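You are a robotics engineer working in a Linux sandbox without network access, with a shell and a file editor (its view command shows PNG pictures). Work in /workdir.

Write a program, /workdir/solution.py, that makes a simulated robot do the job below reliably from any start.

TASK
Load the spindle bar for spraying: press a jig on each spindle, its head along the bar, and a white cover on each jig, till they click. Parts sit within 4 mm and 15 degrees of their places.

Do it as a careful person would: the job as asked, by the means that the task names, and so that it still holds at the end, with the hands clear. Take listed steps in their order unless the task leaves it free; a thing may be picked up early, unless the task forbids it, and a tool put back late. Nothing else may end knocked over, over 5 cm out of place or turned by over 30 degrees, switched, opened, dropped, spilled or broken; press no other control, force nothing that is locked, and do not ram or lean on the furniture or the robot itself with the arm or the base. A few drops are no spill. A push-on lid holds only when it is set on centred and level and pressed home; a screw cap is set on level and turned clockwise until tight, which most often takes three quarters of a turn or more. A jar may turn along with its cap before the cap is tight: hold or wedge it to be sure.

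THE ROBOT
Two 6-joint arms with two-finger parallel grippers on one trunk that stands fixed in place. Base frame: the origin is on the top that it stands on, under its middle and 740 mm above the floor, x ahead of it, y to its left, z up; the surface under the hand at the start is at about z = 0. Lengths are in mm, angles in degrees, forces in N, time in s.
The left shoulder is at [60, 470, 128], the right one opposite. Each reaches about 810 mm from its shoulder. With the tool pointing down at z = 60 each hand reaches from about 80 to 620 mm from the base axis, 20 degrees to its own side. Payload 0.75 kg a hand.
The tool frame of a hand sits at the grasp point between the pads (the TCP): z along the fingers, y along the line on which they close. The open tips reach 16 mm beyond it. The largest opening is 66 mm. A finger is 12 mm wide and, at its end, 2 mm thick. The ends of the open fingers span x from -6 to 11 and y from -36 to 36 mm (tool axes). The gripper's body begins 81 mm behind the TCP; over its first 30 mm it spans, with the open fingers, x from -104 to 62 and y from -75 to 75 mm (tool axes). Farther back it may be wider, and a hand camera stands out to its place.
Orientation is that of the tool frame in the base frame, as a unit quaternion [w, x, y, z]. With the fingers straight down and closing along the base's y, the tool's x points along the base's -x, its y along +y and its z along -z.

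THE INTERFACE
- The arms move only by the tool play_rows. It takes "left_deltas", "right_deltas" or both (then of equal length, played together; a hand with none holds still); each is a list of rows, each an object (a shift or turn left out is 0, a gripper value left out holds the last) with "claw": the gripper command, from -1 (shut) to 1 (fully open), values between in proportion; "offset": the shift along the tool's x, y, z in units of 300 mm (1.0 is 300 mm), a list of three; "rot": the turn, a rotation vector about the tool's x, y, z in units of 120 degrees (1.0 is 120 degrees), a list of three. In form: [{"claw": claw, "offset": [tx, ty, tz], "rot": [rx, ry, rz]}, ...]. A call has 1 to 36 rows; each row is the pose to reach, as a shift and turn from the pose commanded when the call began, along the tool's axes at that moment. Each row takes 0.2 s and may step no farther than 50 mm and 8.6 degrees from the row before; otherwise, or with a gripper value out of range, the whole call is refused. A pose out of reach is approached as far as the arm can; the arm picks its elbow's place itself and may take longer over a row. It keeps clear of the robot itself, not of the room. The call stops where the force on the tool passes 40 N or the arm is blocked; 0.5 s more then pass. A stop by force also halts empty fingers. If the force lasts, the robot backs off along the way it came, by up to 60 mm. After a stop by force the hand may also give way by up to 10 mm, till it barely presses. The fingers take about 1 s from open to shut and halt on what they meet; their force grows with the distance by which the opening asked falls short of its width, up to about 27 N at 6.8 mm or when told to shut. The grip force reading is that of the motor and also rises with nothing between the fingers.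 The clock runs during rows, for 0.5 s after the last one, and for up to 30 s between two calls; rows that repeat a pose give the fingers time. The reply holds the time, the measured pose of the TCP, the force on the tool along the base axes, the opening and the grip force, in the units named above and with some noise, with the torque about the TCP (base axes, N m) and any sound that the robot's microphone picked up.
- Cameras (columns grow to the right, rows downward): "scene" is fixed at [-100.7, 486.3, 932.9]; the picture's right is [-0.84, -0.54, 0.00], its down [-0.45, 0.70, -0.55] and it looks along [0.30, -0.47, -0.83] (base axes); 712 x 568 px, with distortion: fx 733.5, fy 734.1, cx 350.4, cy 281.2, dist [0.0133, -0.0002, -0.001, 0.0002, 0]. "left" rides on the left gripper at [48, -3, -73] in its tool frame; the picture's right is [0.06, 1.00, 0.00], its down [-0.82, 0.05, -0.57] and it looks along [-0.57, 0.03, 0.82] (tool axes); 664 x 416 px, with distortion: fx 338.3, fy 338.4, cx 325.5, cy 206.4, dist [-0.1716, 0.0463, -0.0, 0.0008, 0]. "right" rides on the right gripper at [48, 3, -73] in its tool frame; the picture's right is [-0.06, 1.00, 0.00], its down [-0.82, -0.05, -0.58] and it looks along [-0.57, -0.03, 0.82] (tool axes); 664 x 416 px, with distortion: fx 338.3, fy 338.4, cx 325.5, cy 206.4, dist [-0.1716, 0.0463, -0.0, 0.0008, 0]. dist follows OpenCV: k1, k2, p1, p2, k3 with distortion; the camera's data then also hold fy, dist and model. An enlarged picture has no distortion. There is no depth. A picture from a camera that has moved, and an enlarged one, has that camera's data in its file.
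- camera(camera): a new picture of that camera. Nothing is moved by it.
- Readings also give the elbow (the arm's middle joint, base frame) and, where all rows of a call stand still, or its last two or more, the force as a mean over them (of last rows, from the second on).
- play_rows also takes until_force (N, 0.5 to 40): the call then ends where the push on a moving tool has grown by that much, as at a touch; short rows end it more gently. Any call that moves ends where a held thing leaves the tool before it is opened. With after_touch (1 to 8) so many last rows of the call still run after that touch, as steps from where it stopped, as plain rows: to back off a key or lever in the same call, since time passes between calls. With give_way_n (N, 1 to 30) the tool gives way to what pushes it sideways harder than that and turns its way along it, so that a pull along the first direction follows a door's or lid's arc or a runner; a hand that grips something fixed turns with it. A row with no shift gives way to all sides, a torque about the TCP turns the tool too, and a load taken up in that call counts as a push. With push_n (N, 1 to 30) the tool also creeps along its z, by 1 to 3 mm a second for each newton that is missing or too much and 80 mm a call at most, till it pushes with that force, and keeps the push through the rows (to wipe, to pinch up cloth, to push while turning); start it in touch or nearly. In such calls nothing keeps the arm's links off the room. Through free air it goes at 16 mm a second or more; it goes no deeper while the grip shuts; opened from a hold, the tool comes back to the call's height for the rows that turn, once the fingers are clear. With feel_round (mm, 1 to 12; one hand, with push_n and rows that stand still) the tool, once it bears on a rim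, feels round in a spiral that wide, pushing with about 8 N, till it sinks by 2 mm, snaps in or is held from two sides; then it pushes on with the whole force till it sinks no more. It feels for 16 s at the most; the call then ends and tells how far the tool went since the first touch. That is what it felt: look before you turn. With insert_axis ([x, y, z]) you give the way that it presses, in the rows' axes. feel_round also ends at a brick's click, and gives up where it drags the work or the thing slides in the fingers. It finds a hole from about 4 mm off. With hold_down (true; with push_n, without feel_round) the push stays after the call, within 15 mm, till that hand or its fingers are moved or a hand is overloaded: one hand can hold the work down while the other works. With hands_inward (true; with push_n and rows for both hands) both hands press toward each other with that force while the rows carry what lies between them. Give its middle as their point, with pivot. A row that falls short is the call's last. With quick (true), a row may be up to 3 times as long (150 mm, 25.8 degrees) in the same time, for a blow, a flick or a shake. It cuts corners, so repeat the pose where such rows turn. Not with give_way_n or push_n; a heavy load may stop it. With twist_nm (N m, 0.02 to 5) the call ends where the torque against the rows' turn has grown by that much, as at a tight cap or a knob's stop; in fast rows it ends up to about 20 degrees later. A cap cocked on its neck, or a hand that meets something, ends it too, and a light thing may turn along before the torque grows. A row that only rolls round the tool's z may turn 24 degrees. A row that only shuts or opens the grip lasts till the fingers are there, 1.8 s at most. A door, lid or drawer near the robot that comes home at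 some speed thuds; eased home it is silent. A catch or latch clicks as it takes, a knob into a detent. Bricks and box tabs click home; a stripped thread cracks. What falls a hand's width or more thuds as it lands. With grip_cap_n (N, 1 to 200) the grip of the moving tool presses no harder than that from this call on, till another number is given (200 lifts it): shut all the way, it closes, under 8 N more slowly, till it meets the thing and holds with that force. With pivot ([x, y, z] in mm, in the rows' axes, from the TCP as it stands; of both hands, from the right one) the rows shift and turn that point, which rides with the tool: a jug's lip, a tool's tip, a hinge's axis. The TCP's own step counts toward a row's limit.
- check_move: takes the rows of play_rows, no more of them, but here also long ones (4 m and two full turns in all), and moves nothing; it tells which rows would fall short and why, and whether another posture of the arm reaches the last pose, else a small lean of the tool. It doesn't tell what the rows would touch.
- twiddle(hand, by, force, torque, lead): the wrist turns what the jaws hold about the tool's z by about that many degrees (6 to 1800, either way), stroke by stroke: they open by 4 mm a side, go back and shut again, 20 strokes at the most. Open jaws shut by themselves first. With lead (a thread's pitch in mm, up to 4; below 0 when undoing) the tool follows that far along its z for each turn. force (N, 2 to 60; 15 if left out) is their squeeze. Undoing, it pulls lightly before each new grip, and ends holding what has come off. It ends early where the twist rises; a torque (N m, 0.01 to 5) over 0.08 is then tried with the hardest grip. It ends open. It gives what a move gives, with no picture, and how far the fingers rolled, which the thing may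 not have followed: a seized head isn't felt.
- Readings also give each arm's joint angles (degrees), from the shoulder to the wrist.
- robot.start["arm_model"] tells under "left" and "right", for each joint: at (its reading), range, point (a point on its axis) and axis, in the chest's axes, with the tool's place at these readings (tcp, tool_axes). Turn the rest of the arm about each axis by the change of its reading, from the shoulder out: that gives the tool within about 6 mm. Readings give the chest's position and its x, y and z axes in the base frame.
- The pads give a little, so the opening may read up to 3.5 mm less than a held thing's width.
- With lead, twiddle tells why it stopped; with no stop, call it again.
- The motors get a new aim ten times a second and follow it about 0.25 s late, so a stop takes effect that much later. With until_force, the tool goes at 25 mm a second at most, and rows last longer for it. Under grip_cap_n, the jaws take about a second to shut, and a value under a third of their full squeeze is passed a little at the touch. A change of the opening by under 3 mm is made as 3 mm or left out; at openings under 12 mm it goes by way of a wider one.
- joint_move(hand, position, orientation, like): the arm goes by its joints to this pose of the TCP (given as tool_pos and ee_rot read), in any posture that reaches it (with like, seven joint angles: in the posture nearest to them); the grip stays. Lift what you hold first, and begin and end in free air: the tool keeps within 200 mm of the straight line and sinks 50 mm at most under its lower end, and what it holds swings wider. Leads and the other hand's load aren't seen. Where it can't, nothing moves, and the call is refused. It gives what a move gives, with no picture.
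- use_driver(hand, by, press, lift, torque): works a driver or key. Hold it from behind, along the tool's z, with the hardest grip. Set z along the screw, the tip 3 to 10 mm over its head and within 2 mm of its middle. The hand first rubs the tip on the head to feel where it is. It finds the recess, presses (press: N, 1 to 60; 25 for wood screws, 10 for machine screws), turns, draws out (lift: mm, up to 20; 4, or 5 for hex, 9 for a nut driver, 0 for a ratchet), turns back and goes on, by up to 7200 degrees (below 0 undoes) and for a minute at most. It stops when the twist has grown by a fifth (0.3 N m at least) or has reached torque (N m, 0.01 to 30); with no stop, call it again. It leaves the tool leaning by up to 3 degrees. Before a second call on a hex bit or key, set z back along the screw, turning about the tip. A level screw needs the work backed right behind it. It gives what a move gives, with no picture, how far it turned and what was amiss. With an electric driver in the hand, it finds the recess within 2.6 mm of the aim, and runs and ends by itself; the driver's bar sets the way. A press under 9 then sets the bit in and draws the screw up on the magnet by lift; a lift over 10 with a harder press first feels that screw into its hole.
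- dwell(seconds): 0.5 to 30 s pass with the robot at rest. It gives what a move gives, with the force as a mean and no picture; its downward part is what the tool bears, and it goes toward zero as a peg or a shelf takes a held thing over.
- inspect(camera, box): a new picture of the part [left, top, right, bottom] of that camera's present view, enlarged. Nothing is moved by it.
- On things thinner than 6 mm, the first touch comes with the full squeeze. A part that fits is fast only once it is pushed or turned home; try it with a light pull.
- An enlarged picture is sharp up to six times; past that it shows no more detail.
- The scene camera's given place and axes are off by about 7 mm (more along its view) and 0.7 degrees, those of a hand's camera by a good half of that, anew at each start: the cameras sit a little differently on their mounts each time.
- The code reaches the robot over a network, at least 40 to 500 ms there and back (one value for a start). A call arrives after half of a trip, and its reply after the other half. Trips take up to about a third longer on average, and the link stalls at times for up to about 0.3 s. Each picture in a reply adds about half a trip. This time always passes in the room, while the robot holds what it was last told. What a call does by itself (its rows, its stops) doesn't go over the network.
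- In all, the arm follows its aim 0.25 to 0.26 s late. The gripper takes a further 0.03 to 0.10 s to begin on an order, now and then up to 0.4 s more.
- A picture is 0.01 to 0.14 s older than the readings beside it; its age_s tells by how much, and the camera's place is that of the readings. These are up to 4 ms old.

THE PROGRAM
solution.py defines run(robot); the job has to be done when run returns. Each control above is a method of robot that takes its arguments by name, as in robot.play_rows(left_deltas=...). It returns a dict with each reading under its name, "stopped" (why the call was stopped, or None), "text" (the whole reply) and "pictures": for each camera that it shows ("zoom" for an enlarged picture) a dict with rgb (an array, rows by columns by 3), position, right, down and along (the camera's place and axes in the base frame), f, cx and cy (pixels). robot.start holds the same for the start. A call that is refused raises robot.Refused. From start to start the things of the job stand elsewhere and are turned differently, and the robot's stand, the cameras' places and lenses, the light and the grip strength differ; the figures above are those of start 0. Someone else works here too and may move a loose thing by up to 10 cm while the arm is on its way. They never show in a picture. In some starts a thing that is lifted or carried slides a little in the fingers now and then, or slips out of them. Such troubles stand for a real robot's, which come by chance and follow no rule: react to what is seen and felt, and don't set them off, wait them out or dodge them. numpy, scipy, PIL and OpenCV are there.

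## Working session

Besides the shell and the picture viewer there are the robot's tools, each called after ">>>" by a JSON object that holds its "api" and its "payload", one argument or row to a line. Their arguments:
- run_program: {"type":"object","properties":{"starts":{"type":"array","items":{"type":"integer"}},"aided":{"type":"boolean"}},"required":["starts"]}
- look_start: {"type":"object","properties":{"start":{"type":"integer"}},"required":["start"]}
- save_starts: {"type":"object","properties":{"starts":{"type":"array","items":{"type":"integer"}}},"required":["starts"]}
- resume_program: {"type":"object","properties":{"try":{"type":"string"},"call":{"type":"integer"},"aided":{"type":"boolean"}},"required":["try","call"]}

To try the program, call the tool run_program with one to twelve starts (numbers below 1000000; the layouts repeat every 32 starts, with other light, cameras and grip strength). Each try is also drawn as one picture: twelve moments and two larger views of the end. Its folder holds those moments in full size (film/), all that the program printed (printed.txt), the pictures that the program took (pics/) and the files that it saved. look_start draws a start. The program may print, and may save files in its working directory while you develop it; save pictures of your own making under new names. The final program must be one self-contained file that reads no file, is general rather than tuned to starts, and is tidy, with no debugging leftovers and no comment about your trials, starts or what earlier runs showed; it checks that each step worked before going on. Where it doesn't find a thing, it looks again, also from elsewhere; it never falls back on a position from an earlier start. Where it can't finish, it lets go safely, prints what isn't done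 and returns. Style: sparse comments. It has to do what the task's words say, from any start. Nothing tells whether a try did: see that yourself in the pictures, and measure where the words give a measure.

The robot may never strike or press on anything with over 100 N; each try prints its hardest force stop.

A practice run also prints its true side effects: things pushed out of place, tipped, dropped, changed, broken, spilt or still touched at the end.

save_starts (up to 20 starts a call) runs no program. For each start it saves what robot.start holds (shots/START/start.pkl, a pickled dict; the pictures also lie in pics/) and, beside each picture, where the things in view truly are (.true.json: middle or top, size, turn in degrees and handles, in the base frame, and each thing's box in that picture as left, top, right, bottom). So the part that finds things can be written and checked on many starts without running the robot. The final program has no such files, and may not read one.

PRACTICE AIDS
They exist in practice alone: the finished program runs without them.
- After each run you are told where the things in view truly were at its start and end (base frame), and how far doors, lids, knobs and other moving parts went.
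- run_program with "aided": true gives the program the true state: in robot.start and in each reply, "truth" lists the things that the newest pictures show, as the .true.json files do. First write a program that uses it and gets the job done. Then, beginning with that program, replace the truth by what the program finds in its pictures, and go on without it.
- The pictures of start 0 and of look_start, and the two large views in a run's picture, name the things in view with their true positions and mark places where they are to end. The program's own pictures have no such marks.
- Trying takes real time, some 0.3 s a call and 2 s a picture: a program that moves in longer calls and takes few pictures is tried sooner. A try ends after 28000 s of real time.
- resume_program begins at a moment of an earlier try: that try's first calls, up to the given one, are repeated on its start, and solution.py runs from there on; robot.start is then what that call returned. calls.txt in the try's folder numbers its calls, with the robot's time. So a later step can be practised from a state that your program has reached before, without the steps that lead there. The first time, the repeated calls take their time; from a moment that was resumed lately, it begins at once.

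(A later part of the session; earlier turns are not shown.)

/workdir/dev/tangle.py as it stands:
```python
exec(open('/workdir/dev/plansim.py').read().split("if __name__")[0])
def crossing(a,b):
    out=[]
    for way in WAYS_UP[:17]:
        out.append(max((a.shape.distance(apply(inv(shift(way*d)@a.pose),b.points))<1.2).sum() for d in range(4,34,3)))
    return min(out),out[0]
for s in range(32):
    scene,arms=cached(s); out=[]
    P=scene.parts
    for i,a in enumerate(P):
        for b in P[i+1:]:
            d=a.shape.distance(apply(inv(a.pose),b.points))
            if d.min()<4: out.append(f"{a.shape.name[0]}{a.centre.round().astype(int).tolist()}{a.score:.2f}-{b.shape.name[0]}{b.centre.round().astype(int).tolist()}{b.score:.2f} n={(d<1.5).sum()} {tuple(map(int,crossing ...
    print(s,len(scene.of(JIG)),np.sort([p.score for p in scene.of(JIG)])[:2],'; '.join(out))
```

```bash
cd /workdir && cat src/d_fit.py; cat exp/base.py
```

```text
# ---------------------------------------------------------------- finding things

GREEN, ORANGE, GREY, DARK, WHITE, PALE = range(6)


def ramp(value, zero, one):
    return np.clip((value - zero) / (one - zero), 0, 1)


def redness(rgb):
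    return (rgb[..., 0] - rgb[..., 1]) / (rgb[..., 0] + rgb[..., 1] + 16)


def colour_classes(view):
    """How much each pixel belongs to each colour; the table's green is the reference."""
    rgb = cv2.GaussianBlur(view.rgb.astype(np.float32), (0, 0), 0.7)
    chroma, green, blue = redness(rgb), rgb[..., 1], rgb[..., 2]
    table = (chroma < -0.24) & (green > blue) & (view.free > 0)
    level, tint = (float(np.median(a[table])) for a in (green, chroma)) if table.sum() > 3000 else (120, -0.31)
    light = rgb.mean(2) / level
    greens, oranges = ramp(chroma, -0.11, -0.2), ramp(chroma, 0.03, 0.13)
    neutral = 1 - greens - oranges
    darks, whites = neutral * ramp(light, 0.8, 0.55), neutral * ramp(light, 1.2, 1.5)
    pale = ramp(chroma, tint + 0.02, tint + 0.08) * ramp(chroma, -0.06, -0.13) * ramp(light, 0.7, 0.85)
    return np.dstack([greens, oranges, neutral - darks - whites, darks, whites, pale])


class Volume:
    """For each cell of a box, the mean colour classes that the views see through it."""

    def __init__(self, views, low, high, cell=3.0):
        self.low, self.cell = np.array(low, float), cell
        nx, ny, nz = self.size = np.ceil((np.array(high) - self.low) / cell).astype(int) + 1
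        total = np.zeros((2, nz, nx, ny, 4), np.float32)
        for view in views:
            free = view.free.astype(np.float32)[..., None]
            layers = np.split(np.dstack([colour_classes(view) * free, free, free]), 2, axis=2)
            K = np.array([[view.model.f, 0, view.model.centre[0]], [0, view.model.f, view.model.centre[1]], [0, 0, 1]])
            P = K @ (view.from_base @ shift(self.low))[:3] * [cell, cell, cell, 1]
            depth = P[2, 0] * np.arange(nx)[:, None] + P[2, 1] * np.arange(ny) + P[2, 3]
            for k in range(nz):
                H = np.c_[P[:, 1], P[:, 0], P[:, 3] + k * P[:, 2]]
                ahead = depth + k * P[2, 2]
                weight = ((ahead > 40) / (ahead ** 2 + 250 ** 2) * 250 ** 2).astype(np.float32)[..., None]
                for half, layer in zip(total, layers):
                    half[k] += weight * cv2.warpPerspective(layer, H, (ny, nx), flags=cv2.INTER_LINEAR | cv2.WARP_INVERSE_MAP)
        self.seen = np.moveaxis(total[1, ..., 3], 0, 2).copy()
        self.colours = [np.moveaxis(total[k // 4, ..., k % 4], 0, 2) / (self.seen + 0.1) for k in range(6)]

    def centres(self, index):
        return self.low + self.cell * index

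    def erase(self, colour, near):
        """Takes a colour out of the cells for which near(points) holds."""
        index = np.argwhere(self.colours[colour] > 0.15)
        self.colours[colour][tuple(index[near(self.centres(index))].T)] = 0

    def search(self, template, seeds, rotations, count):
        """The best distinct poses of a template, a list of (points, weights by colour)."""
        pad = int(max(norm(points, axis=1).max() for points, _ in template) / self.cell) + 2
        reach = np.array([pad, pad, pad if len(rotations) > len(YAWS) else 16])
        low, high = seeds.min(0) - reach, seeds.max(0) + reach + 1
        crop = tuple(slice(max(a, 0), b) for a, b in zip(low, high))
        margins = np.c_[np.maximum(-low, 0), np.maximum(high - self.size, 0)]
        strides = np.array([(high - low)[1] * (high - low)[2], (high - low)[2], 1])
        origins = ((seeds - low) @ strides).astype(np.int32)
        score = np.zeros((len(rotations), len(seeds)), np.float32)
        for points, weights in template:
            field = np.pad(sum(w * self.colours[colour][crop] for colour, w in weights.items()), margins, "edge").ravel()
            offsets = (np.rint(points @ rotations.swapaxes(1, 2) / self.cell) @ strides).astype(np.int32)
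            for row, offset in zip(score, offsets):
                row += field[offset[:, None] + origins].mean(0)
        sample_size = min(4000, score.size - 1)
        rotation, seed = np.nonzero(score >= np.partition(score.ravel(), -sample_size)[-sample_size])
        order = np.argsort(-score[rotation, seed])
        poses, found = pose(rotations[rotation[order]], self.centres(seeds[seed[order]])), []
        while len(poses) and len(found) < count:
            found.append(poses[0])
            moved, turned = gap(poses, poses[0])
            poses = poses[moved / 14 + turned / 40 > 1]
        return found


def outline(shape, T, view, limit=220):
    """Points of a shape's outline that a view shows, with the outward directions there."""
    ray = shape.edge_at - apply(inv(T), view.eye)
    normal = np.cross(ray, shape.edge_along)
    a, b = (np.einsum("ij,ij->i", normal, side) for side in (shape.side_a, shape.side_b))
    pick = np.flatnonzero(a * b > 0)
    pick = pick[view.shows(view.project(apply(T, shape.edge_at[pick])))]
    length = np.cumsum(norm(normal[pick], axis=1) / norm(ray[pick], axis=1))
    if len(pick):
        pick = pick[np.unique(length // max(2.0, length[-1] / limit), return_index=True)[1]]
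    at, ray, normal = shape.edge_at[pick], unit(ray[pick]), -np.sign(a[pick, None]) * unit(normal[pick])
    outer = np.ones(len(at), bool)
    if shape.field is not None:
        keep = ~shape.hides(at + 1.5 * normal, -ray)
        at, ray, normal = at[keep], ray[keep], normal[keep]
        outer = ~shape.hides(at + 1.5 * normal, ray)
    return apply(T, at), normal @ T[:3, :3].T, np.cross(ray, normal) @ T[:3, :3].T, outer


def edge_profiles(shape, T, view, reach):
    """Colour profiles across a shape's outline in a view."""
    at, normal, along, outer = outline(shape, T, view)
    pixels = view.project(at)
    tangent = unit(view.project(at + along) - pixels)
    across = tangent[:, ::-1] * [1, -1]
    scale = np.sum((view.project(at + normal) - pixels) * across, 1)
    across, scale = across * np.sign(scale)[:, None], np.abs(scale) + 1e-6
    step = np.maximum(0.7, reach * scale / 9)
    line = pixels[:, None] + (step[:, None] * np.arange(-11, 12))[..., None] * across[:, None]
    profile = sum(sample(view.rgb, line + k * tangent[:, None]).astype(np.float32) for k in (-1, 0, 1)) / 3
    return at, normal, outer, scale, step, profile, view.shows(line)


def edge_candidates(profile, shown):
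    """Where along each profile there are edges with no table on their inner side, and how sure each one is."""
    rise = norm(profile[:, 2:] - profile[:, :-2], axis=2) / (profile[:, 1:-1].mean(2) + 60)
    before, here, after = rise[:, :-2], rise[:, 1:-1], rise[:, 2:]
    place = np.arange(-9, 10) + 0.5 * (after - before) / np.maximum(2 * here - before - after, 1e-6)
    sure = here ** 2 / (here ** 2 + 0.1 ** 2) * (here >= before) * (here > after) * shown[:, :-4] * shown[:, 4:]
    return place, sure * ramp(redness(profile[:, :-4]), -0.26, -0.17)


def solidity(shape, T, views):
    """Falls to 0 where the table shows in the place of the shape."""
    points = apply(T, shape.points[::len(shape.points) // 100 + 1])
    pixels = [(view, view.project(points)) for view in views]
    colours = np.vstack([sample(view.rgb, at)[view.shows(at)] for view, at in pixels]).astype(np.float32)
    return ramp(np.sum(redness(colours) < -0.2) / (len(colours) + 1), 0.35, 0.07)


LOOSE, CLOSE, UPRIGHT = (20, 20, 20, 15, 15, 15), (4, 4, 4, 3, 3, 3), (0.3, 0.3, 5, 10, 10, 3)
LIKELY, SURE, PLAIN = 0.34, 0.42, 0.52       # scores of a fit


def fit(shape, T, views, spread=LOOSE, reaches=(7, 4, 2.5)):
    """Moves a shape until its outline lies on the pictures' edges. Returns the pose and the share that does.

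    spread tells how far the first guess may be off: turns about, and shifts along, the shape's own axes.
    """
    if not views:
        return T, 0.0
    middle, start = shift(shape.centre), T
    stiffness = np.diag(np.array(spread, float) ** -2)
    for reach in reaches:
        at, normal, outer, scale, step, profile, shown = (
            np.concatenate(column) for column in zip(*(edge_profiles(shape, T, view, reach) for view in views)))
        if outer.sum() < 15:
            return T, 0.0
        place, sure = edge_candidates(profile, shown)
        place = place * (step / scale)[:, None]
        arm, normal = apply(inv(T @ middle), at), normal @ T[:3, :3]
        J = np.c_[np.radians(np.cross(arm, normal)), normal]
        so_far = inv(start @ middle) @ T @ middle
        so_far = np.r_[rotvec(so_far[:3, :3]), so_far[:3, 3]]
        noise = (0.7 / scale) ** 2 + 0.5 ** 2
        x, rows = np.zeros(6), np.arange(len(at))
        for width in reach * np.array([0.55, 0.45, 0.35, 0.28, 0.2, 0.15]):
            miss = place - (J @ x)[:, None]
            likely = sure * np.exp(-0.5 * miss ** 2 / (noise + width ** 2)[:, None])
            best = likely.argmax(1)
            weight = likely[rows, best] * np.where(outer, 0.25, 0.1) / (noise + 0.3 * width ** 2)
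            x += np.linalg.solve(J.T @ (J * weight[:, None]) + stiffness,
                                 J.T @ (weight * miss[rows, best]) - stiffness @ (so_far + x))
        T = T @ middle @ pose(rot(x[:3]), x[3:]) @ inv(middle)
    agree = (sure * np.exp(-0.5 * (place - (J @ x)[:, None]) ** 2 / (1.5 * noise)[:, None])).max(1)
    score = np.average(agree, weights=np.where(outer, 1, 0.3) * np.minimum(scale, 1.5))
    return T, float(score if shape.field is None else score * solidity(shape, T, views))


def best_views(shape, T, views, count=8):
    points = apply(T, shape.points[::len(shape.points) // 60])
    merit = [view.shows(view.project(points)).mean() ** 2 / np.median(norm(points - view.eye, axis=1)) for view in views]
    return [views[k] for k in np.argsort(merit)[::-1][:count] if merit[k] > 0.1 * max(merit)]


def rim(x, y, z):
    return refine(box_sides((-x, x), (-y, y), (z, z)), max(x, y) / 6)[0]


def all_rotations(directions=240, rolls=16):
    k = np.arange(directions) + 0.5
    tilts = spin(2, 137.508 * k) @ spin(1, np.degrees(np.arccos(1 - 2 * k / directions)))
    return (tilts[:, None] @ spin(2, np.arange(rolls) * 360 / rolls)).reshape(-1, 3, 3)


ROTATIONS, YAWS = all_rotations(), spin(2, np.arange(0, 360, 2))

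BAR.template = [(grid(np.linspace(-268, 268, 15), [-18, 0, 18], [16]), {GREY: 1, PALE: -1}),
                (rim(283, 33, 16), {GREY: -1}), (grid(PINS, [0], [24, 36]), {DARK: 1})]
RACK.template = [(rim(128, 14, 30), {WHITE: 1}), (rim(142, 27, 30), {WHITE: -1}), (grid(HOLES, [0], [30]), {DARK: 0.5})]
TRAY.template = [(rim(82, 60, 7), {PALE: 1}), (rim(95, 73, 7), {PALE: -1})]
LEAFLET.template = [(grid(np.linspace(-203, 203, 15), [-7, -30], [3]), {WHITE: 1, GREEN: -0.5}),
                    (grid(np.linspace(-203, 203, 15), [6], [0]), {WHITE: -1, GREEN: 0.5}),
                    (grid([-204, 204], [-6, -12], [0]), {GREEN: -0.5}), (grid([-217, 217], [-4, -10], [0]), {GREEN: 0.5})]

# A part's template is centred on its anchor, a point that shows its colour from all sides.
JIG.colour, JIG.anchor, JIG.halo, JIG.flatness = ORANGE, np.array([0, 4.7, 55]), 8, 0.02
JIG.template = [(grid([0], [0], [3, 9, 15, 21, 27]), {DARK: 1, GREY: 0.4}),
                (np.array([(0, 0, 42), (0, 2.5, 48), (0, 4.7, 55), (0, 7, 62), (0, 9, 69)]), {ORANGE: 1}),
                (grid([-27, -14, 14, 27], [9], [72]), {ORANGE: 0.6, GREY: 0.2}),
                (grid([-28, -14, 14, 28], [-6, 7], [84, 95]), {ORANGE: 0.8, GREY: 0.8}),
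                (np.vstack([grid([-13, 13], [3], [45, 58]), grid([-26, 26], [8], [60]), grid([-40, 40], [4], [75, 90])]), {ORANGE: -1})]
JIG.twins = pose(spin(2, [0, 180]))
COVER.colour, COVER.anchor, COVER.halo, COVER.flatness = WHITE, np.zeros(3), 13, 0.05
COVER.template = [(np.vstack([grid([-30, -15, 0, 15, 30], [-11, 11], [-9, 6]), grid([-30, -15, 0, 15, 30], [0], [13])]), {WHITE: 1, GREY: 0.5, GREEN: -1}),
                  (np.vstack([grid([-24, 0, 24], [-20, 20], [0]), grid([-24, 0, 24], [0], [-22, 22]), grid([-43, 43], [-6, 6], [0])]), {WHITE: -1})]
COVER.twins = pose(spin(0, [0, 90, 180, 270]))


def find_fixture(shape, volume, colour, height, rises=(0,), rotations=YAWS[:90], where=None):
    """The pose of a thing that stands on the table and shows this colour above its origin."""
    floor = int(round(-volume.low[2] / volume.cell))
    layer = ndimage.uniform_filter(volume.colours[colour][:, :, floor + int(height / volume.cell)], 5)
    if where is not None:
        layer = layer * where(volume.centres(grid(*map(range, layer.shape), [floor]))).reshape(layer.shape)
    cells = np.argwhere(layer >= max(0.35 * layer.max(), np.quantile(layer, 0.8)))
    seeds = np.vstack([np.c_[cells, np.full(len(cells), floor + rise)] for rise in rises])
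    return volume.search(shape.template, seeds, rotations, 1)[0]


def fit_tray(T, views):
    """The clear tray is a little less green than the table: moves its rim onto that step."""
    steps = grid(np.linspace(-6, 6, 9), np.linspace(-6, 6, 9), np.linspace(-4, 4, 5), np.linspace(-3, 3, 5))
    poses, contrast = T @ pose(spin(2, steps[:, 3]), steps[:, :3]), np.zeros(len(steps))
    edge = refine(box_sides((-1, 1), (-1, 1), (14, 14)), 0.15)[0]
    for view in best_views(TRAY, T, views, 12):
        image = redness(cv2.GaussianBlur(view.rgb.astype(np.float32), (0, 0), 0.7))
        image[(image > -0.1) | (view.free == 0)] = np.nan
        inner, outer = (sample(image, view.project(apply(poses, edge * [88 + by, 66 + by, 1]))) for by in (-1.4, 1.4))
        contrast += np.nansum(np.clip(inner - outer, -0.05, 0.05), 1)
    return poses[contrast.argmax()]


def nearest_rest(shape, T):
    return max(shape.rests[:, 1], key=lambda rest: rest[2, :3] @ T[2, :3])


def flatten(shape, T):
    """The nearest pose in which the part lies flat, with the spread that is left to it."""
    centre = apply(T, shape.centre)
    rest = nearest_rest(shape, T)
    up = T[:3, :3] @ rest[2, :3]
    R = rot(unit(np.cross(up, UP)) * angle_between(up, UP)) @ T[:3, :3]
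    level = np.abs(rest[2, :3]) > 0.9
    return pose(R, centre - R @ shape.centre), np.r_[np.where(level, 20, 0.7), np.full(3, 10)]


def refit(shape, T, views, loyalty=0.04):
    """Fits a part near T and in its look-alike poses. Lying flat is preferred, and T's own way up by loyalty."""
    found = []
    for twin, bonus in zip(shape.twins, (loyalty, 0, 0, 0)):
        loose, score = fit(shape, T @ twin, views)
        flat, spread = flatten(shape, loose)
        flat, flat_score = fit(shape, flat, views, spread)
        found += [(score + bonus, loose, score), (flat_score + bonus + shape.flatness, flat, flat_score)]
    return max(found, key=lambda option: option[0])[1:]


def best_fit(shape, guesses, views, spread=LOOSE, count=10):
    near = best_views(shape, guesses[0], views, count)
    return max((fit(shape, guess, near, spread) for guess in guesses), key=lambda found: found[1])


def overlap(shape, A, B):
    return np.mean(shape.distance(apply(inv(A) @ B, shape.points)) < 2.5)


def find_parts(shape, volume, views, wanted, can_rest, found=()):
    """Poses and scores of loose parts, found one colour blob after the other."""
    found = list(found)
    template = [(points - shape.anchor, weights) for points, weights in shape.template]
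    for _ in range(2 * (wanted - len(found)) + 6):
        blobs = ndimage.uniform_filter(volume.colours[shape.colour], 3)
        peak = np.array(np.unravel_index(blobs.argmax(), blobs.shape))
        if blobs.max() < 0.3 or sum(score > PLAIN for _, score in found) >= wanted:
            break
        seeds = np.argwhere(blobs > 0.5 * blobs.max())
        seeds = seeds[norm(seeds - peak, axis=1) < 45 / volume.cell]
        seeds = seeds[np.argsort(-blobs[tuple(seeds.T)])[:1200:2]]
        guesses = [T @ shift(-shape.anchor) for T in volume.search(template, seeds, ROTATIONS, 10)]
        T = best_fit(shape, guesses, views, count=8)[0]
        T, score = refit(shape, T, best_views(shape, T, views, 10), 0)
        rivals = [other for other in found if overlap(shape, T, other[0]) > (0.3 if score > SURE else 0.15)]
        if score > LIKELY and can_rest(shape, T) and all(score > other[1] + 0.02 for other in rivals):
            found = [other for other in found if all(other is not rival for rival in rivals)] + [(T, score)]
            volume.erase(shape.colour, lambda points: shape.distance(apply(inv(T), points)) < shape.halo)
        else:
            volume.erase(shape.colour, lambda points: norm(points - volume.centres(peak), axis=1) < 25)
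    return sorted(found, key=lambda part: -part[1])[:wanted]

import pickle,glob,time
np.set_printoptions(precision=1,suppress=True,linewidth=200)
OUT=open('log.txt','w')
def log(*a): print(*a,file=OUT,flush=True)
def cached_job(robot):
    job=Job(robot); scene=job.scene
    c=min((pickle.load(open(f,'rb')) for f in glob.glob('/workdir/cache/*.pkl')),key=lambda c:norm(np.array(c['key'])-robot.start['left_tool_pos']))
    scene.bar,scene.rack,scene.tray,scene.leaflet=c['fix']; scene.parts=[Part(JIG if j else COVER,T,sc) for (j,T),sc in zip(c['parts'],c['scores'])]
    for p in scene.parts: p.lay()
    for a in job.arms:
        a.model.level=c['level']; a.model.set_errors(c['errors'][a.side]); a.go(PARK)
    return job
def gname(T): return f"tip{np.round(apply(T,FINGER_TIP)).astype(int)} a{np.round(T[:3,2],1)} x{np.round(T[:3,0],1)}"
SHOTS=[]; DATA=[]
def shot(view,items,rad=None,tag=''):
    shape,T=items[0]; size=400
    c=view.project(apply(T,shape.centre) if rad is None else T[:3,3]); d=norm(view.eye-apply(T,shape.centre)); r=(rad or shape.radius*1.2)*view.model.f/d; k=size/(2*r)
    M=np.array([[k,0,size/2-k*c[0]],[0,k,size/2-k*c[1]]])
    im=cv2.warpAffine(np.ascontiguousarray(view.rgb[...,::-1]),M,(size,size),flags=cv2.INTER_CUBIC)
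    for sh,TT in items:
        at,n,al,outer=outline(sh,TT,view,400)
        for p,o in zip(view.project(at)@M[:,:2].T+M[:,2],outer): cv2.circle(im,(int(p[0]*16),int(p[1]*16)),10,(0,255,255) if o else (255,255,0),-1,cv2.LINE_AA,4)
    addshot(im,tag); OUT.write(f'[{len(SHOTS)-1}]')
def addshot(im,tag):
    cv2.putText(im,f'{len(SHOTS)} {tag}',(4,18),0,.55,(0,0,255),2); SHOTS.append(im)
    cv2.imwrite(f'shot{len(SHOTS)-1:03d}.jpg',im); SHOTS[-1]=None
def scenezoom(robot,X,rad=70,tag=''):
    p=robot.start['pictures']['scene']; l=apply(inv(camera_pose(p)),X); u=p['cx']+p['f']*l[0]/l[2]; v=p['cy']+p['f']*l[1]/l[2]; r=rad*p['f']/l[2]
    z=robot.inspect(camera='scene',box=[int(max(0,u-r)),int(max(0,v-r)),int(u+r),int(v+r)])['pictures']['zoom']['rgb']
    addshot(cv2.resize(np.ascontiguousarray(z[...,::-1]),(400,400),interpolation=cv2.INTER_AREA),tag)
def diff(A,B):
    D=inv(A)@B; return np.r_[D[:3,3],rotvec(D[:3,:3])]
def extra(a):
    return [l for l in a.reply['text'].split('\n') if not l.startswith(('left_','right_','chest','left joints','right joints'))]

def state(arm,goal,tag): log('  ',tag,diff(goal,arm.tool@arm.held[1]),'F',arm.force)
```

```bash
cd /workdir && cp solution.py old/final_035.py
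```

```text
(no output)
```

>>> {"api": "run_program", "payload": {
  "starts": [133,141,142,143,146,148]
}}

```text
start 133: the program ran to its end; ended at 1903 s after 935 calls; force stops 0; side effects: none; picture: runs/036_start133/film.png
truly, at the start (base frame, mm): clean jig middle [317.0, 159.0, 15.0], turned -27.0 degrees; clean jig middle [114.0, 244.0, 28.0], turned 71.0 degrees; clean jig middle [357.0, 304.0, 8.0], turned -96.0 degrees; clean jig middle [174.0, 169.0, 9.0], turned 155.0 degrees; clean jig middle [155.0, 249.0, 8.0], turned 94.0 degrees; clean jig middle [231.0, -38.0, 8.0], turned -102.0 degrees; bare cover middle [324.0, -3.0, 12.0], turned 65.0 degrees; bare cover middle [35.0, -210.0, 12.0], turned -9.0 degrees; bare cover middle [113.0, 52.0, 12.0], turned -174.0 degrees; bare cover middle [91.0, -70.0, 12.0], turned -104.0 degrees; bare cover middle [340.0, -150.0, 12.0], turned 85.0 degrees; bare cover middle [175.0, -315.0, 12.0], turned -7.0 degrees; leaflet middle [549.0, -49.0, 133.0], turned -96.0 degrees; supply blister tray middle [235.0, -170.0, 8.0], turned -90.0 degrees
truly, at the end (base frame, mm): clean jig middle [385.0, -225.0, 86.0], turned -89.0 degrees; clean jig middle [385.0, 45.0, 86.0], turned -91.0 degrees; clean jig middle [385.0, 225.0, 86.0], turned 90.0 degrees; clean jig middle [385.0, -135.0, 86.0], turned 92.0 degrees; clean jig middle [385.0, -45.0, 86.0], turned 90.0 degrees; clean jig middle [385.0, 135.0, 86.0], turned 90.0 degrees; bare cover middle [385.0, 225.0, 124.0], turned -90.0 degrees; bare cover middle [385.0, 135.0, 124.0], turned 90.0 degrees; bare cover middle [385.0, -225.0, 124.0], turned 90.0 degrees; bare cover middle [385.0, 45.0, 124.0], turned -90.0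 degrees; bare cover middle [385.0, -135.0, 124.0], turned 90.0 degrees; bare cover middle [385.0, -45.0, 124.0], turned -90.0 degrees; scrap tray middle [350.0, 750.0, 15.0], turned -90.0 degrees
Trouble: a jig isn't on as it should be
All six jigs and covers are home.

start 141: the program ran to its end; ended at 1247 s after 741 calls; force stops 0; side effects: none; picture: runs/036_start141/film.png
truly, at the start (base frame, mm): clean jig middle [450.0, 378.0, 8.0], turned 155.0 degrees; clean jig middle [243.0, 222.0, 8.0], turned -6.0 degrees; clean jig middle [385.0, 310.0, 8.0], turned -40.0 degrees; clean jig middle [112.0, 182.0, 8.0], turned -65.0 degrees; clean jig middle [401.0, 155.0, 33.0], turned 171.0 degrees; clean jig middle [139.0, -138.0, 8.0], turned 87.0 degrees; bare cover middle [382.0, 124.0, 12.0], turned 88.0 degrees; bare cover middle [164.0, -248.0, 12.0], turned 131.0 degrees; bare cover middle [296.0, 28.0, 12.0], turned 97.0 degrees; bare cover middle [141.0, 72.0, 12.0], turned 124.0 degrees; bare cover middle [438.0, -266.0, 12.0], turned -37.0 degrees; bare cover middle [256.0, -159.0, 20.0], turned -89.0 degrees; supply blister tray middle [298.0, -119.0, 8.0], turned -89.0 degrees
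truly, at the end (base frame, mm): clean jig middle [435.0, 185.0, 86.0], turned 91.0 degrees; clean jig middle [435.0, -85.0, 86.0], turned 90.0 degrees; clean jig middle [435.0, 275.0, 86.0], turned 90.0 degrees; clean jig middle [435.0, 5.0, 86.0], turned 92.0 degrees; clean jig middle [435.0, 95.0, 86.0], turned 90.0 degrees; clean jig middle [435.0, -175.0, 86.0], turned 91.0 degrees; bare cover middle [435.0, -85.0, 124.0], turned 90.0 degrees; bare cover middle [435.0, 95.0, 124.0], turned 90.0 degrees; bare cover middle [435.0, 185.0, 124.0], turned -90.0 degrees; bare cover middle [435.0, 5.0, 124.0], turned 90.0 degrees; bare cover middle [435.0, 275.0, 124.0], turned 90.0 degrees; bare cover middle [435.0, -175.0, 124.0], turned -90.0 degrees
All six jigs and covers are home.

start 142: the program ran to its end; ended at 1528 s after 803 calls; force stops 0; side effects: none; picture: runs/036_start142/film.png
truly, at the start (base frame, mm): clean jig middle [320.0, 275.0, 8.0], turned -22.0 degrees; clean jig middle [228.0, 359.0, 10.0], turned -139.0 degrees; clean jig middle [78.0, 119.0, 8.0], turned -15.0 degrees; clean jig middle [254.0, 452.0, 10.0], turned -144.0 degrees; clean jig middle [264.0, 6.0, 8.0], turned 83.0 degrees; clean jig middle [245.0, 60.0, 55.0], turned 0.0 degrees; bare cover middle [159.0, 87.0, 12.0], turned -97.0 degrees; bare cover middle [329.0, 34.0, 12.0], turned 112.0 degrees; bare cover middle [95.0, -98.0, 12.0], turned -60.0 degrees; bare cover middle [78.0, -217.0, 12.0], turned 106.0 degrees; bare cover middle [168.0, -11.0, 12.0], turned 95.0 degrees; bare cover middle [395.0, -323.0, 12.0], turned -3.0 degrees; supply blister tray middle [235.0, -170.0, 8.0], turned -90.0 degrees; leaflet middle [559.0,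 69.0, 133.0], turned -92.0 degrees
truly, at the end (base frame, mm): clean jig middle [385.0, -45.0, 86.0], turned 88.0 degrees; clean jig middle [385.0, 45.0, 86.0], turned 88.0 degrees; clean jig middle [385.0, -225.0, 86.0], turned 92.0 degrees; clean jig middle [385.0, 225.0, 86.0], turned -92.0 degrees; clean jig middle [385.0, 135.0, 86.0], turned 88.0 degrees; clean jig middle [385.0, -135.0, 86.0], turned 92.0 degrees; bare cover middle [385.0, 45.0, 124.0], turned -91.0 degrees; bare cover middle [385.0, 225.0, 124.0], turned 88.0 degrees; bare cover middle [385.0, -225.0, 124.0], turned -89.0 degrees; bare cover middle [385.0, 135.0, 124.0], turned 89.0 degrees; bare cover middle [385.0, -135.0, 124.0], turned 93.0 degrees; bare cover middle [385.0, -45.0, 124.0], turned -91.0 degrees; scrap tray middle [350.0, 750.0, 15.0], turned -90.0 degrees
All six jigs and covers are home.

start 143: the program ran to its end; ended at 1242 s after 739 calls; force stops 0; side effects: none; picture: runs/036_start143/film.png
truly, at the start (base frame, mm): clean jig middle [142.0, -24.0, 8.0], turned -166.0 degrees; clean jig middle [377.0, 300.0, 16.0], turned 118.0 degrees; clean jig middle [473.0, 413.0, 10.0], turned 140.0 degrees; clean jig middle [241.0, 288.0, 8.0], turned -167.0 degrees; clean jig middle [162.0, 157.0, 8.0], turned 39.0 degrees; clean jig middle [167.0, 294.0, 8.0], turned -169.0 degrees; bare cover middle [389.0, -226.0, 12.0], turned -86.0 degrees; bare cover middle [370.0, 21.0, 12.0], turned 101.0 degrees; bare cover middle [387.0, 134.0, 12.0], turned 79.0 degrees; bare cover middle [162.0, -163.0, 12.0], turned -166.0 degrees; bare cover middle [390.0, -329.0, 12.0], turned -35.0 degrees; bare cover middle [271.0, 31.0, 12.0],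 turned 41.0 degrees; supply blister tray middle [285.0, -120.0, 8.0], turned -90.0 degrees; leaflet middle [597.0, -22.0, 133.0], turned -95.0 degrees
truly, at the end (base frame, mm): clean jig middle [435.0, -175.0, 86.0], turned 91.0 degrees; clean jig middle [435.0, 275.0, 86.0], turned 89.0 degrees; clean jig middle [435.0, 185.0, 86.0], turned -90.0 degrees; clean jig middle [435.0, 5.0, 86.0], turned 90.0 degrees; clean jig middle [435.0, -85.0, 86.0], turned 91.0 degrees; clean jig middle [435.0, 95.0, 86.0], turned 88.0 degrees; bare cover middle [435.0, 5.0, 124.0], turned 90.0 degrees; bare cover middle [435.0, 185.0, 124.0], turned 90.0 degrees; bare cover middle [435.0, -175.0, 124.0], turned 90.0 degrees; bare cover middle [435.0, 95.0, 124.0], turned 89.0 degrees; bare cover middle [435.0, -85.0, 124.0], turned -90.0 degrees; bare cover middle [435.0, 275.0, 124.0], turned -91.0 degrees
All six jigs and covers are home.

start 146: the program ran to its end; ended at 1502 s after 843 calls; force stops 0; side effects: none; picture: runs/036_start146/film.png
truly, at the start (base frame, mm): clean jig middle [373.0, 303.0, 8.0], turned 171.0 degrees; clean jig middle [378.0, 206.0, 15.0], turned -36.0 degrees; clean jig middle [175.0, 205.0, 8.0], turned 136.0 degrees; clean jig middle [104.0, 250.0, 8.0], turned 156.0 degrees; clean jig middle [361.0, 66.0, 10.0], turned -67.0 degrees; clean jig middle [119.0, 62.0, 8.0], turned -143.0 degrees; bare cover middle [221.0, 137.0, 12.0], turned -111.0 degrees; bare cover middle [385.0, -300.0, 12.0], turned -48.0 degrees; bare cover middle [296.0, -286.0, 12.0], turned -104.0 degrees; bare cover middle [112.0, -51.0, 12.0], turned -15.0 degrees; bare cover middle [377.0, -41.0, 12.0], turned 112.0 degrees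; bare cover middle [220.0, 37.0, 12.0], turned -58.0 degrees; supply blister tray middle [285.0, -120.0, 8.0], turned -90.0 degrees; scrap tray middle [400.0, 800.0, 15.0], turned -90.0 degrees
truly, at the end (base frame, mm): clean jig middle [435.0, 95.0, 86.0], turned 89.0 degrees; clean jig middle [435.0, 185.0, 86.0], turned -92.0 degrees; clean jig middle [435.0, 5.0, 86.0], turned 89.0 degrees; clean jig middle [435.0, -85.0, 86.0], turned 90.0 degrees; clean jig middle [435.0, 275.0, 86.0], turned 90.0 degrees; clean jig middle [435.0, -175.0, 86.0], turned 92.0 degrees; bare cover middle [435.0, 95.0, 124.0], turned 90.0 degrees; bare cover middle [435.0, -85.0, 124.0], turned 90.0 degrees; bare cover middle [435.0, -175.0, 124.0], turned 91.0 degrees; bare cover middle [435.0, 275.0, 124.0], turned 90.0 degrees; bare cover middle [435.0, 185.0, 124.0], turned 89.0 degrees; bare cover middle [435.0, 5.0, 124.0], turned 90.0 degrees
Trouble: a cover isn't where it was
All six jigs and covers are home.

start 148: the program ran to its end; ended at 1720 s after 843 calls; force stops 0; side effects: none; picture: runs/036_start148/film.png
truly, at the start (base frame, mm): clean jig middle [353.0, 367.0, 31.0], turned 168.0 degrees; clean jig middle [355.0, 108.0, 8.0], turned 155.0 degrees; clean jig middle [329.0, -25.0, 8.0], turned -93.0 degrees; clean jig middle [310.0, 362.0, 12.0], turned 158.0 degrees; clean jig middle [295.0, 104.0, 55.0], turned -3.0 degrees; clean jig middle [134.0, 135.0, 8.0], turned 43.0 degrees; bare cover middle [199.0, -72.0, 12.0], turned 89.0 degrees; bare cover middle [120.0, -114.0, 12.0], turned 152.0 degrees; bare cover middle [204.0, 26.0, 12.0], turned -31.0 degrees; bare cover middle [388.0, -92.0, 12.0], turned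 86.0 degrees; bare cover middle [273.0, -358.0, 12.0], turned -115.0 degrees; bare cover middle [243.0, -211.0, 20.0], turned -90.0 degrees; supply blister tray middle [285.0, -170.0, 8.0], turned -90.0 degrees; leaflet middle [582.0, 63.0, 133.0], turned -91.0 degrees
truly, at the end (base frame, mm): clean jig middle [435.0, -135.0, 86.0], turned -90.0 degrees; clean jig middle [435.0, 135.0, 86.0], turned 90.0 degrees; clean jig middle [435.0, 225.0, 86.0], turned 89.0 degrees; clean jig middle [435.0, 45.0, 86.0], turned 90.0 degrees; clean jig middle [435.0, -45.0, 86.0], turned -91.0 degrees; clean jig middle [435.0, -225.0, 86.0], turned 90.0 degrees; bare cover middle [435.0, 225.0, 124.0], turned 90.0 degrees; bare cover middle [435.0, -45.0, 124.0], turned 89.0 degrees; bare cover middle [435.0, 45.0, 124.0], turned 90.0 degrees; bare cover middle [435.0, 135.0, 124.0], turned 90.0 degrees; bare cover middle [435.0, -135.0, 124.0], turned 89.0 degrees; bare cover middle [435.0, -225.0, 124.0], turned 90.0 degrees; scrap tray middle [400.0, 750.0, 15.0], turned -90.0 degrees; supply blister tray middle [285.0, -170.0, 8.0], turned -90.0 degrees
Trouble: stopped in row 1 (right hand): the held thing left the tool; the commanded pose is now the measured one
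All six jigs and covers are home.
```

```bash
cd /workdir && cat exp/tangle.py && cat dev/spread.py && cat dev/t68.py && ls runs/027_start68 runs/029* runs/031* && ls shots/68 shots/68/pics
```

```text
def run(robot):
    true = pickle.load(open('/workdir/shots/68/start.pkl','rb'))
    level,errors,fix = pickle.load(open('/workdir/exp/rep68.pkl','rb'))
    now = robot.start; robot.start = dict(true); job = Job(robot); scene = job.scene
    scene.bar,scene.rack,scene.tray,scene.leaflet = fix
    for a,e in zip(job.arms,errors):
        a.model.level=level; a.model.set_errors(e); a.take(now); a.command=a.q
    arm = job.arms[0]
    A = pickle.load(open('/workdir/exp/t68.pkl','rb'))[0]
    part = Part(JIG, A, 1)
    scene.parts=[Part(JIG, scene.place(JIG,k), 1, k) for k in (1,2,3,4)]
    for p in scene.parts: p.home=True
    c=pickle.load(open('/workdir/cache/4.pkl','rb'))
    scene.parts+=[part]+[Part(JIG if j else COVER,T,1) for j,T in c['parts'] if not j or norm(apply(T,JIG.centre)-[107,160,9])<8]
    log([p.centre for p in scene.parts])
    arm.held = part, inv(arm.tool) @ A
    arm.anchor(); arm.leave()
    others = [other.points for other in scene.loose if other is not part and norm(other.centre - part.centre) < 110]
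    points=np.vstack(others)
    log(part.is_caught(points), apply(inv(part.pose), points)[:, 0].mean())
    job.tip_out(arm, apply(inv(part.pose), points)[:, 0].mean() > 0)
    job.check_hold(arm)
exec(open('/workdir/dev/plansim.py').read().split("if __name__")[0])
log=print
ims=[]
for s in map(int,sys.argv[1:]):
    scene,arms=cached(s)
    for p in scene.loose:
        t=time.time(); m=spreading(scene,arms,p)
        if m:
            print(s,p.centre,m.arm.side,m.cost,time.time()-t)
            T=p.pose@m.grasp.pose; im=np.full((400,400,3),255,np.uint8); c=T[:2,3]
            px=lambda q:(int(200+2.2*(q[0]-c[0])),int(200-2.2*(q[1]-c[1])))
            for o in scene.parts:
                for q in o.points: cv2.circle(im,px(q),1,(200,80,0) if o is p else (0,0,220),-1)
            for q in scene.cloud(*scene.parts): cv2.circle(im,px(q),1,(120,120,120),-1)
            for sg in (-1,1):
                for sec in finger_corners(0,sg)[-2:]: cv2.polylines(im,[cv2.convexHull(np.int32([px(q) for q in apply(T,sec)]))],True,(0,160,0),1)
            ims.append(im)
ims+=[ims[0]*0]*(-len(ims)%4)
cv2.imwrite('/workdir/v/a.jpg',np.vstack([np.hstack(ims[k:k+4]) for k in range(0,len(ims),4)]))
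exec(open('/workdir/dev/replay.py').read())
sc,S,mk=replay('027_start68')
v0=mk(S[0]); 
d='/workdir/runs/027_start68/pics/'
close=mk([(n,'left',d+f'{n}_left.json') for n in (282,286)])
close[1]=View(loadpic(d+'286_left.json'),close[0].model,24.)
sc.read(v0)
js=[p for p in sc.of(JIG) if p.centre[0]<130]
for p in js: print(p.centre,p.score,p.pose)
ims=[]
for p in js:
    near=best_views(JIG,p.pose,v0,6)
    T,s=refit(JIG,p.pose,close); print('close',diff(p.pose,T),s)
    T2,s=refit(JIG,T,near+close); print('all',diff(p.pose,T2),s)
    p.T2=T2
    ims.append(np.hstack([overlay(JIG,T2,v,rad=80) for v in near[:4]+close[:1]]))
    ims.append(np.hstack([overlay(JIG,T2,v,rad=80,plainim=True) for v in near[:4]+close[:1]]))
cv2.imwrite('/workdir/v/a.jpg',np.vstack(ims))
pickle.dump([p.T2 for p in js],open('/tmp/t68.pkl','wb'))
runs/027_start68:
calls.txt
film
film.png
log.txt
pics
printed.txt
shot000.jpg
shot001.jpg
shot002.jpg
shot003.jpg
shot004.jpg
shot005.jpg
shot006.jpg
shot007.jpg
shot008.jpg
shot009.jpg
shot010.jpg
shot011.jpg
shot012.jpg
shot013.jpg
shot014.jpg
shot015.jpg
shot016.jpg
shot017.jpg
shot018.jpg
shot019.jpg
shot020.jpg
shot021.jpg
shot022.jpg
shot023.jpg
shot024.jpg
shot025.jpg
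shot026.jpg
shot027.jpg
shot028.jpg
shot029.jpg
shot030.jpg
shot031.jpg
shot032.jpg
shot033.jpg
solution.py

runs/029_start68:
calls.txt
film
film.png
log.txt
pics
printed.txt
shot000.jpg
shot001.jpg
shot002.jpg
shot003.jpg
shot004.jpg
shot005.jpg
solution.py

runs/031_start68:
calls.txt
film
film.png
log.txt
pics
printed.txt
shot000.jpg
shot001.jpg
shot002.jpg
shot003.jpg
shot004.jpg
shot005.jpg
solution.py
shots/68:
pics
start.pkl

shots/68/pics:
000_left.json
000_left.png
000_left.true.json
000_right.json
000_right.png
000_right.true.json
000_scene.json
000_scene.png
000_scene.true.json
```

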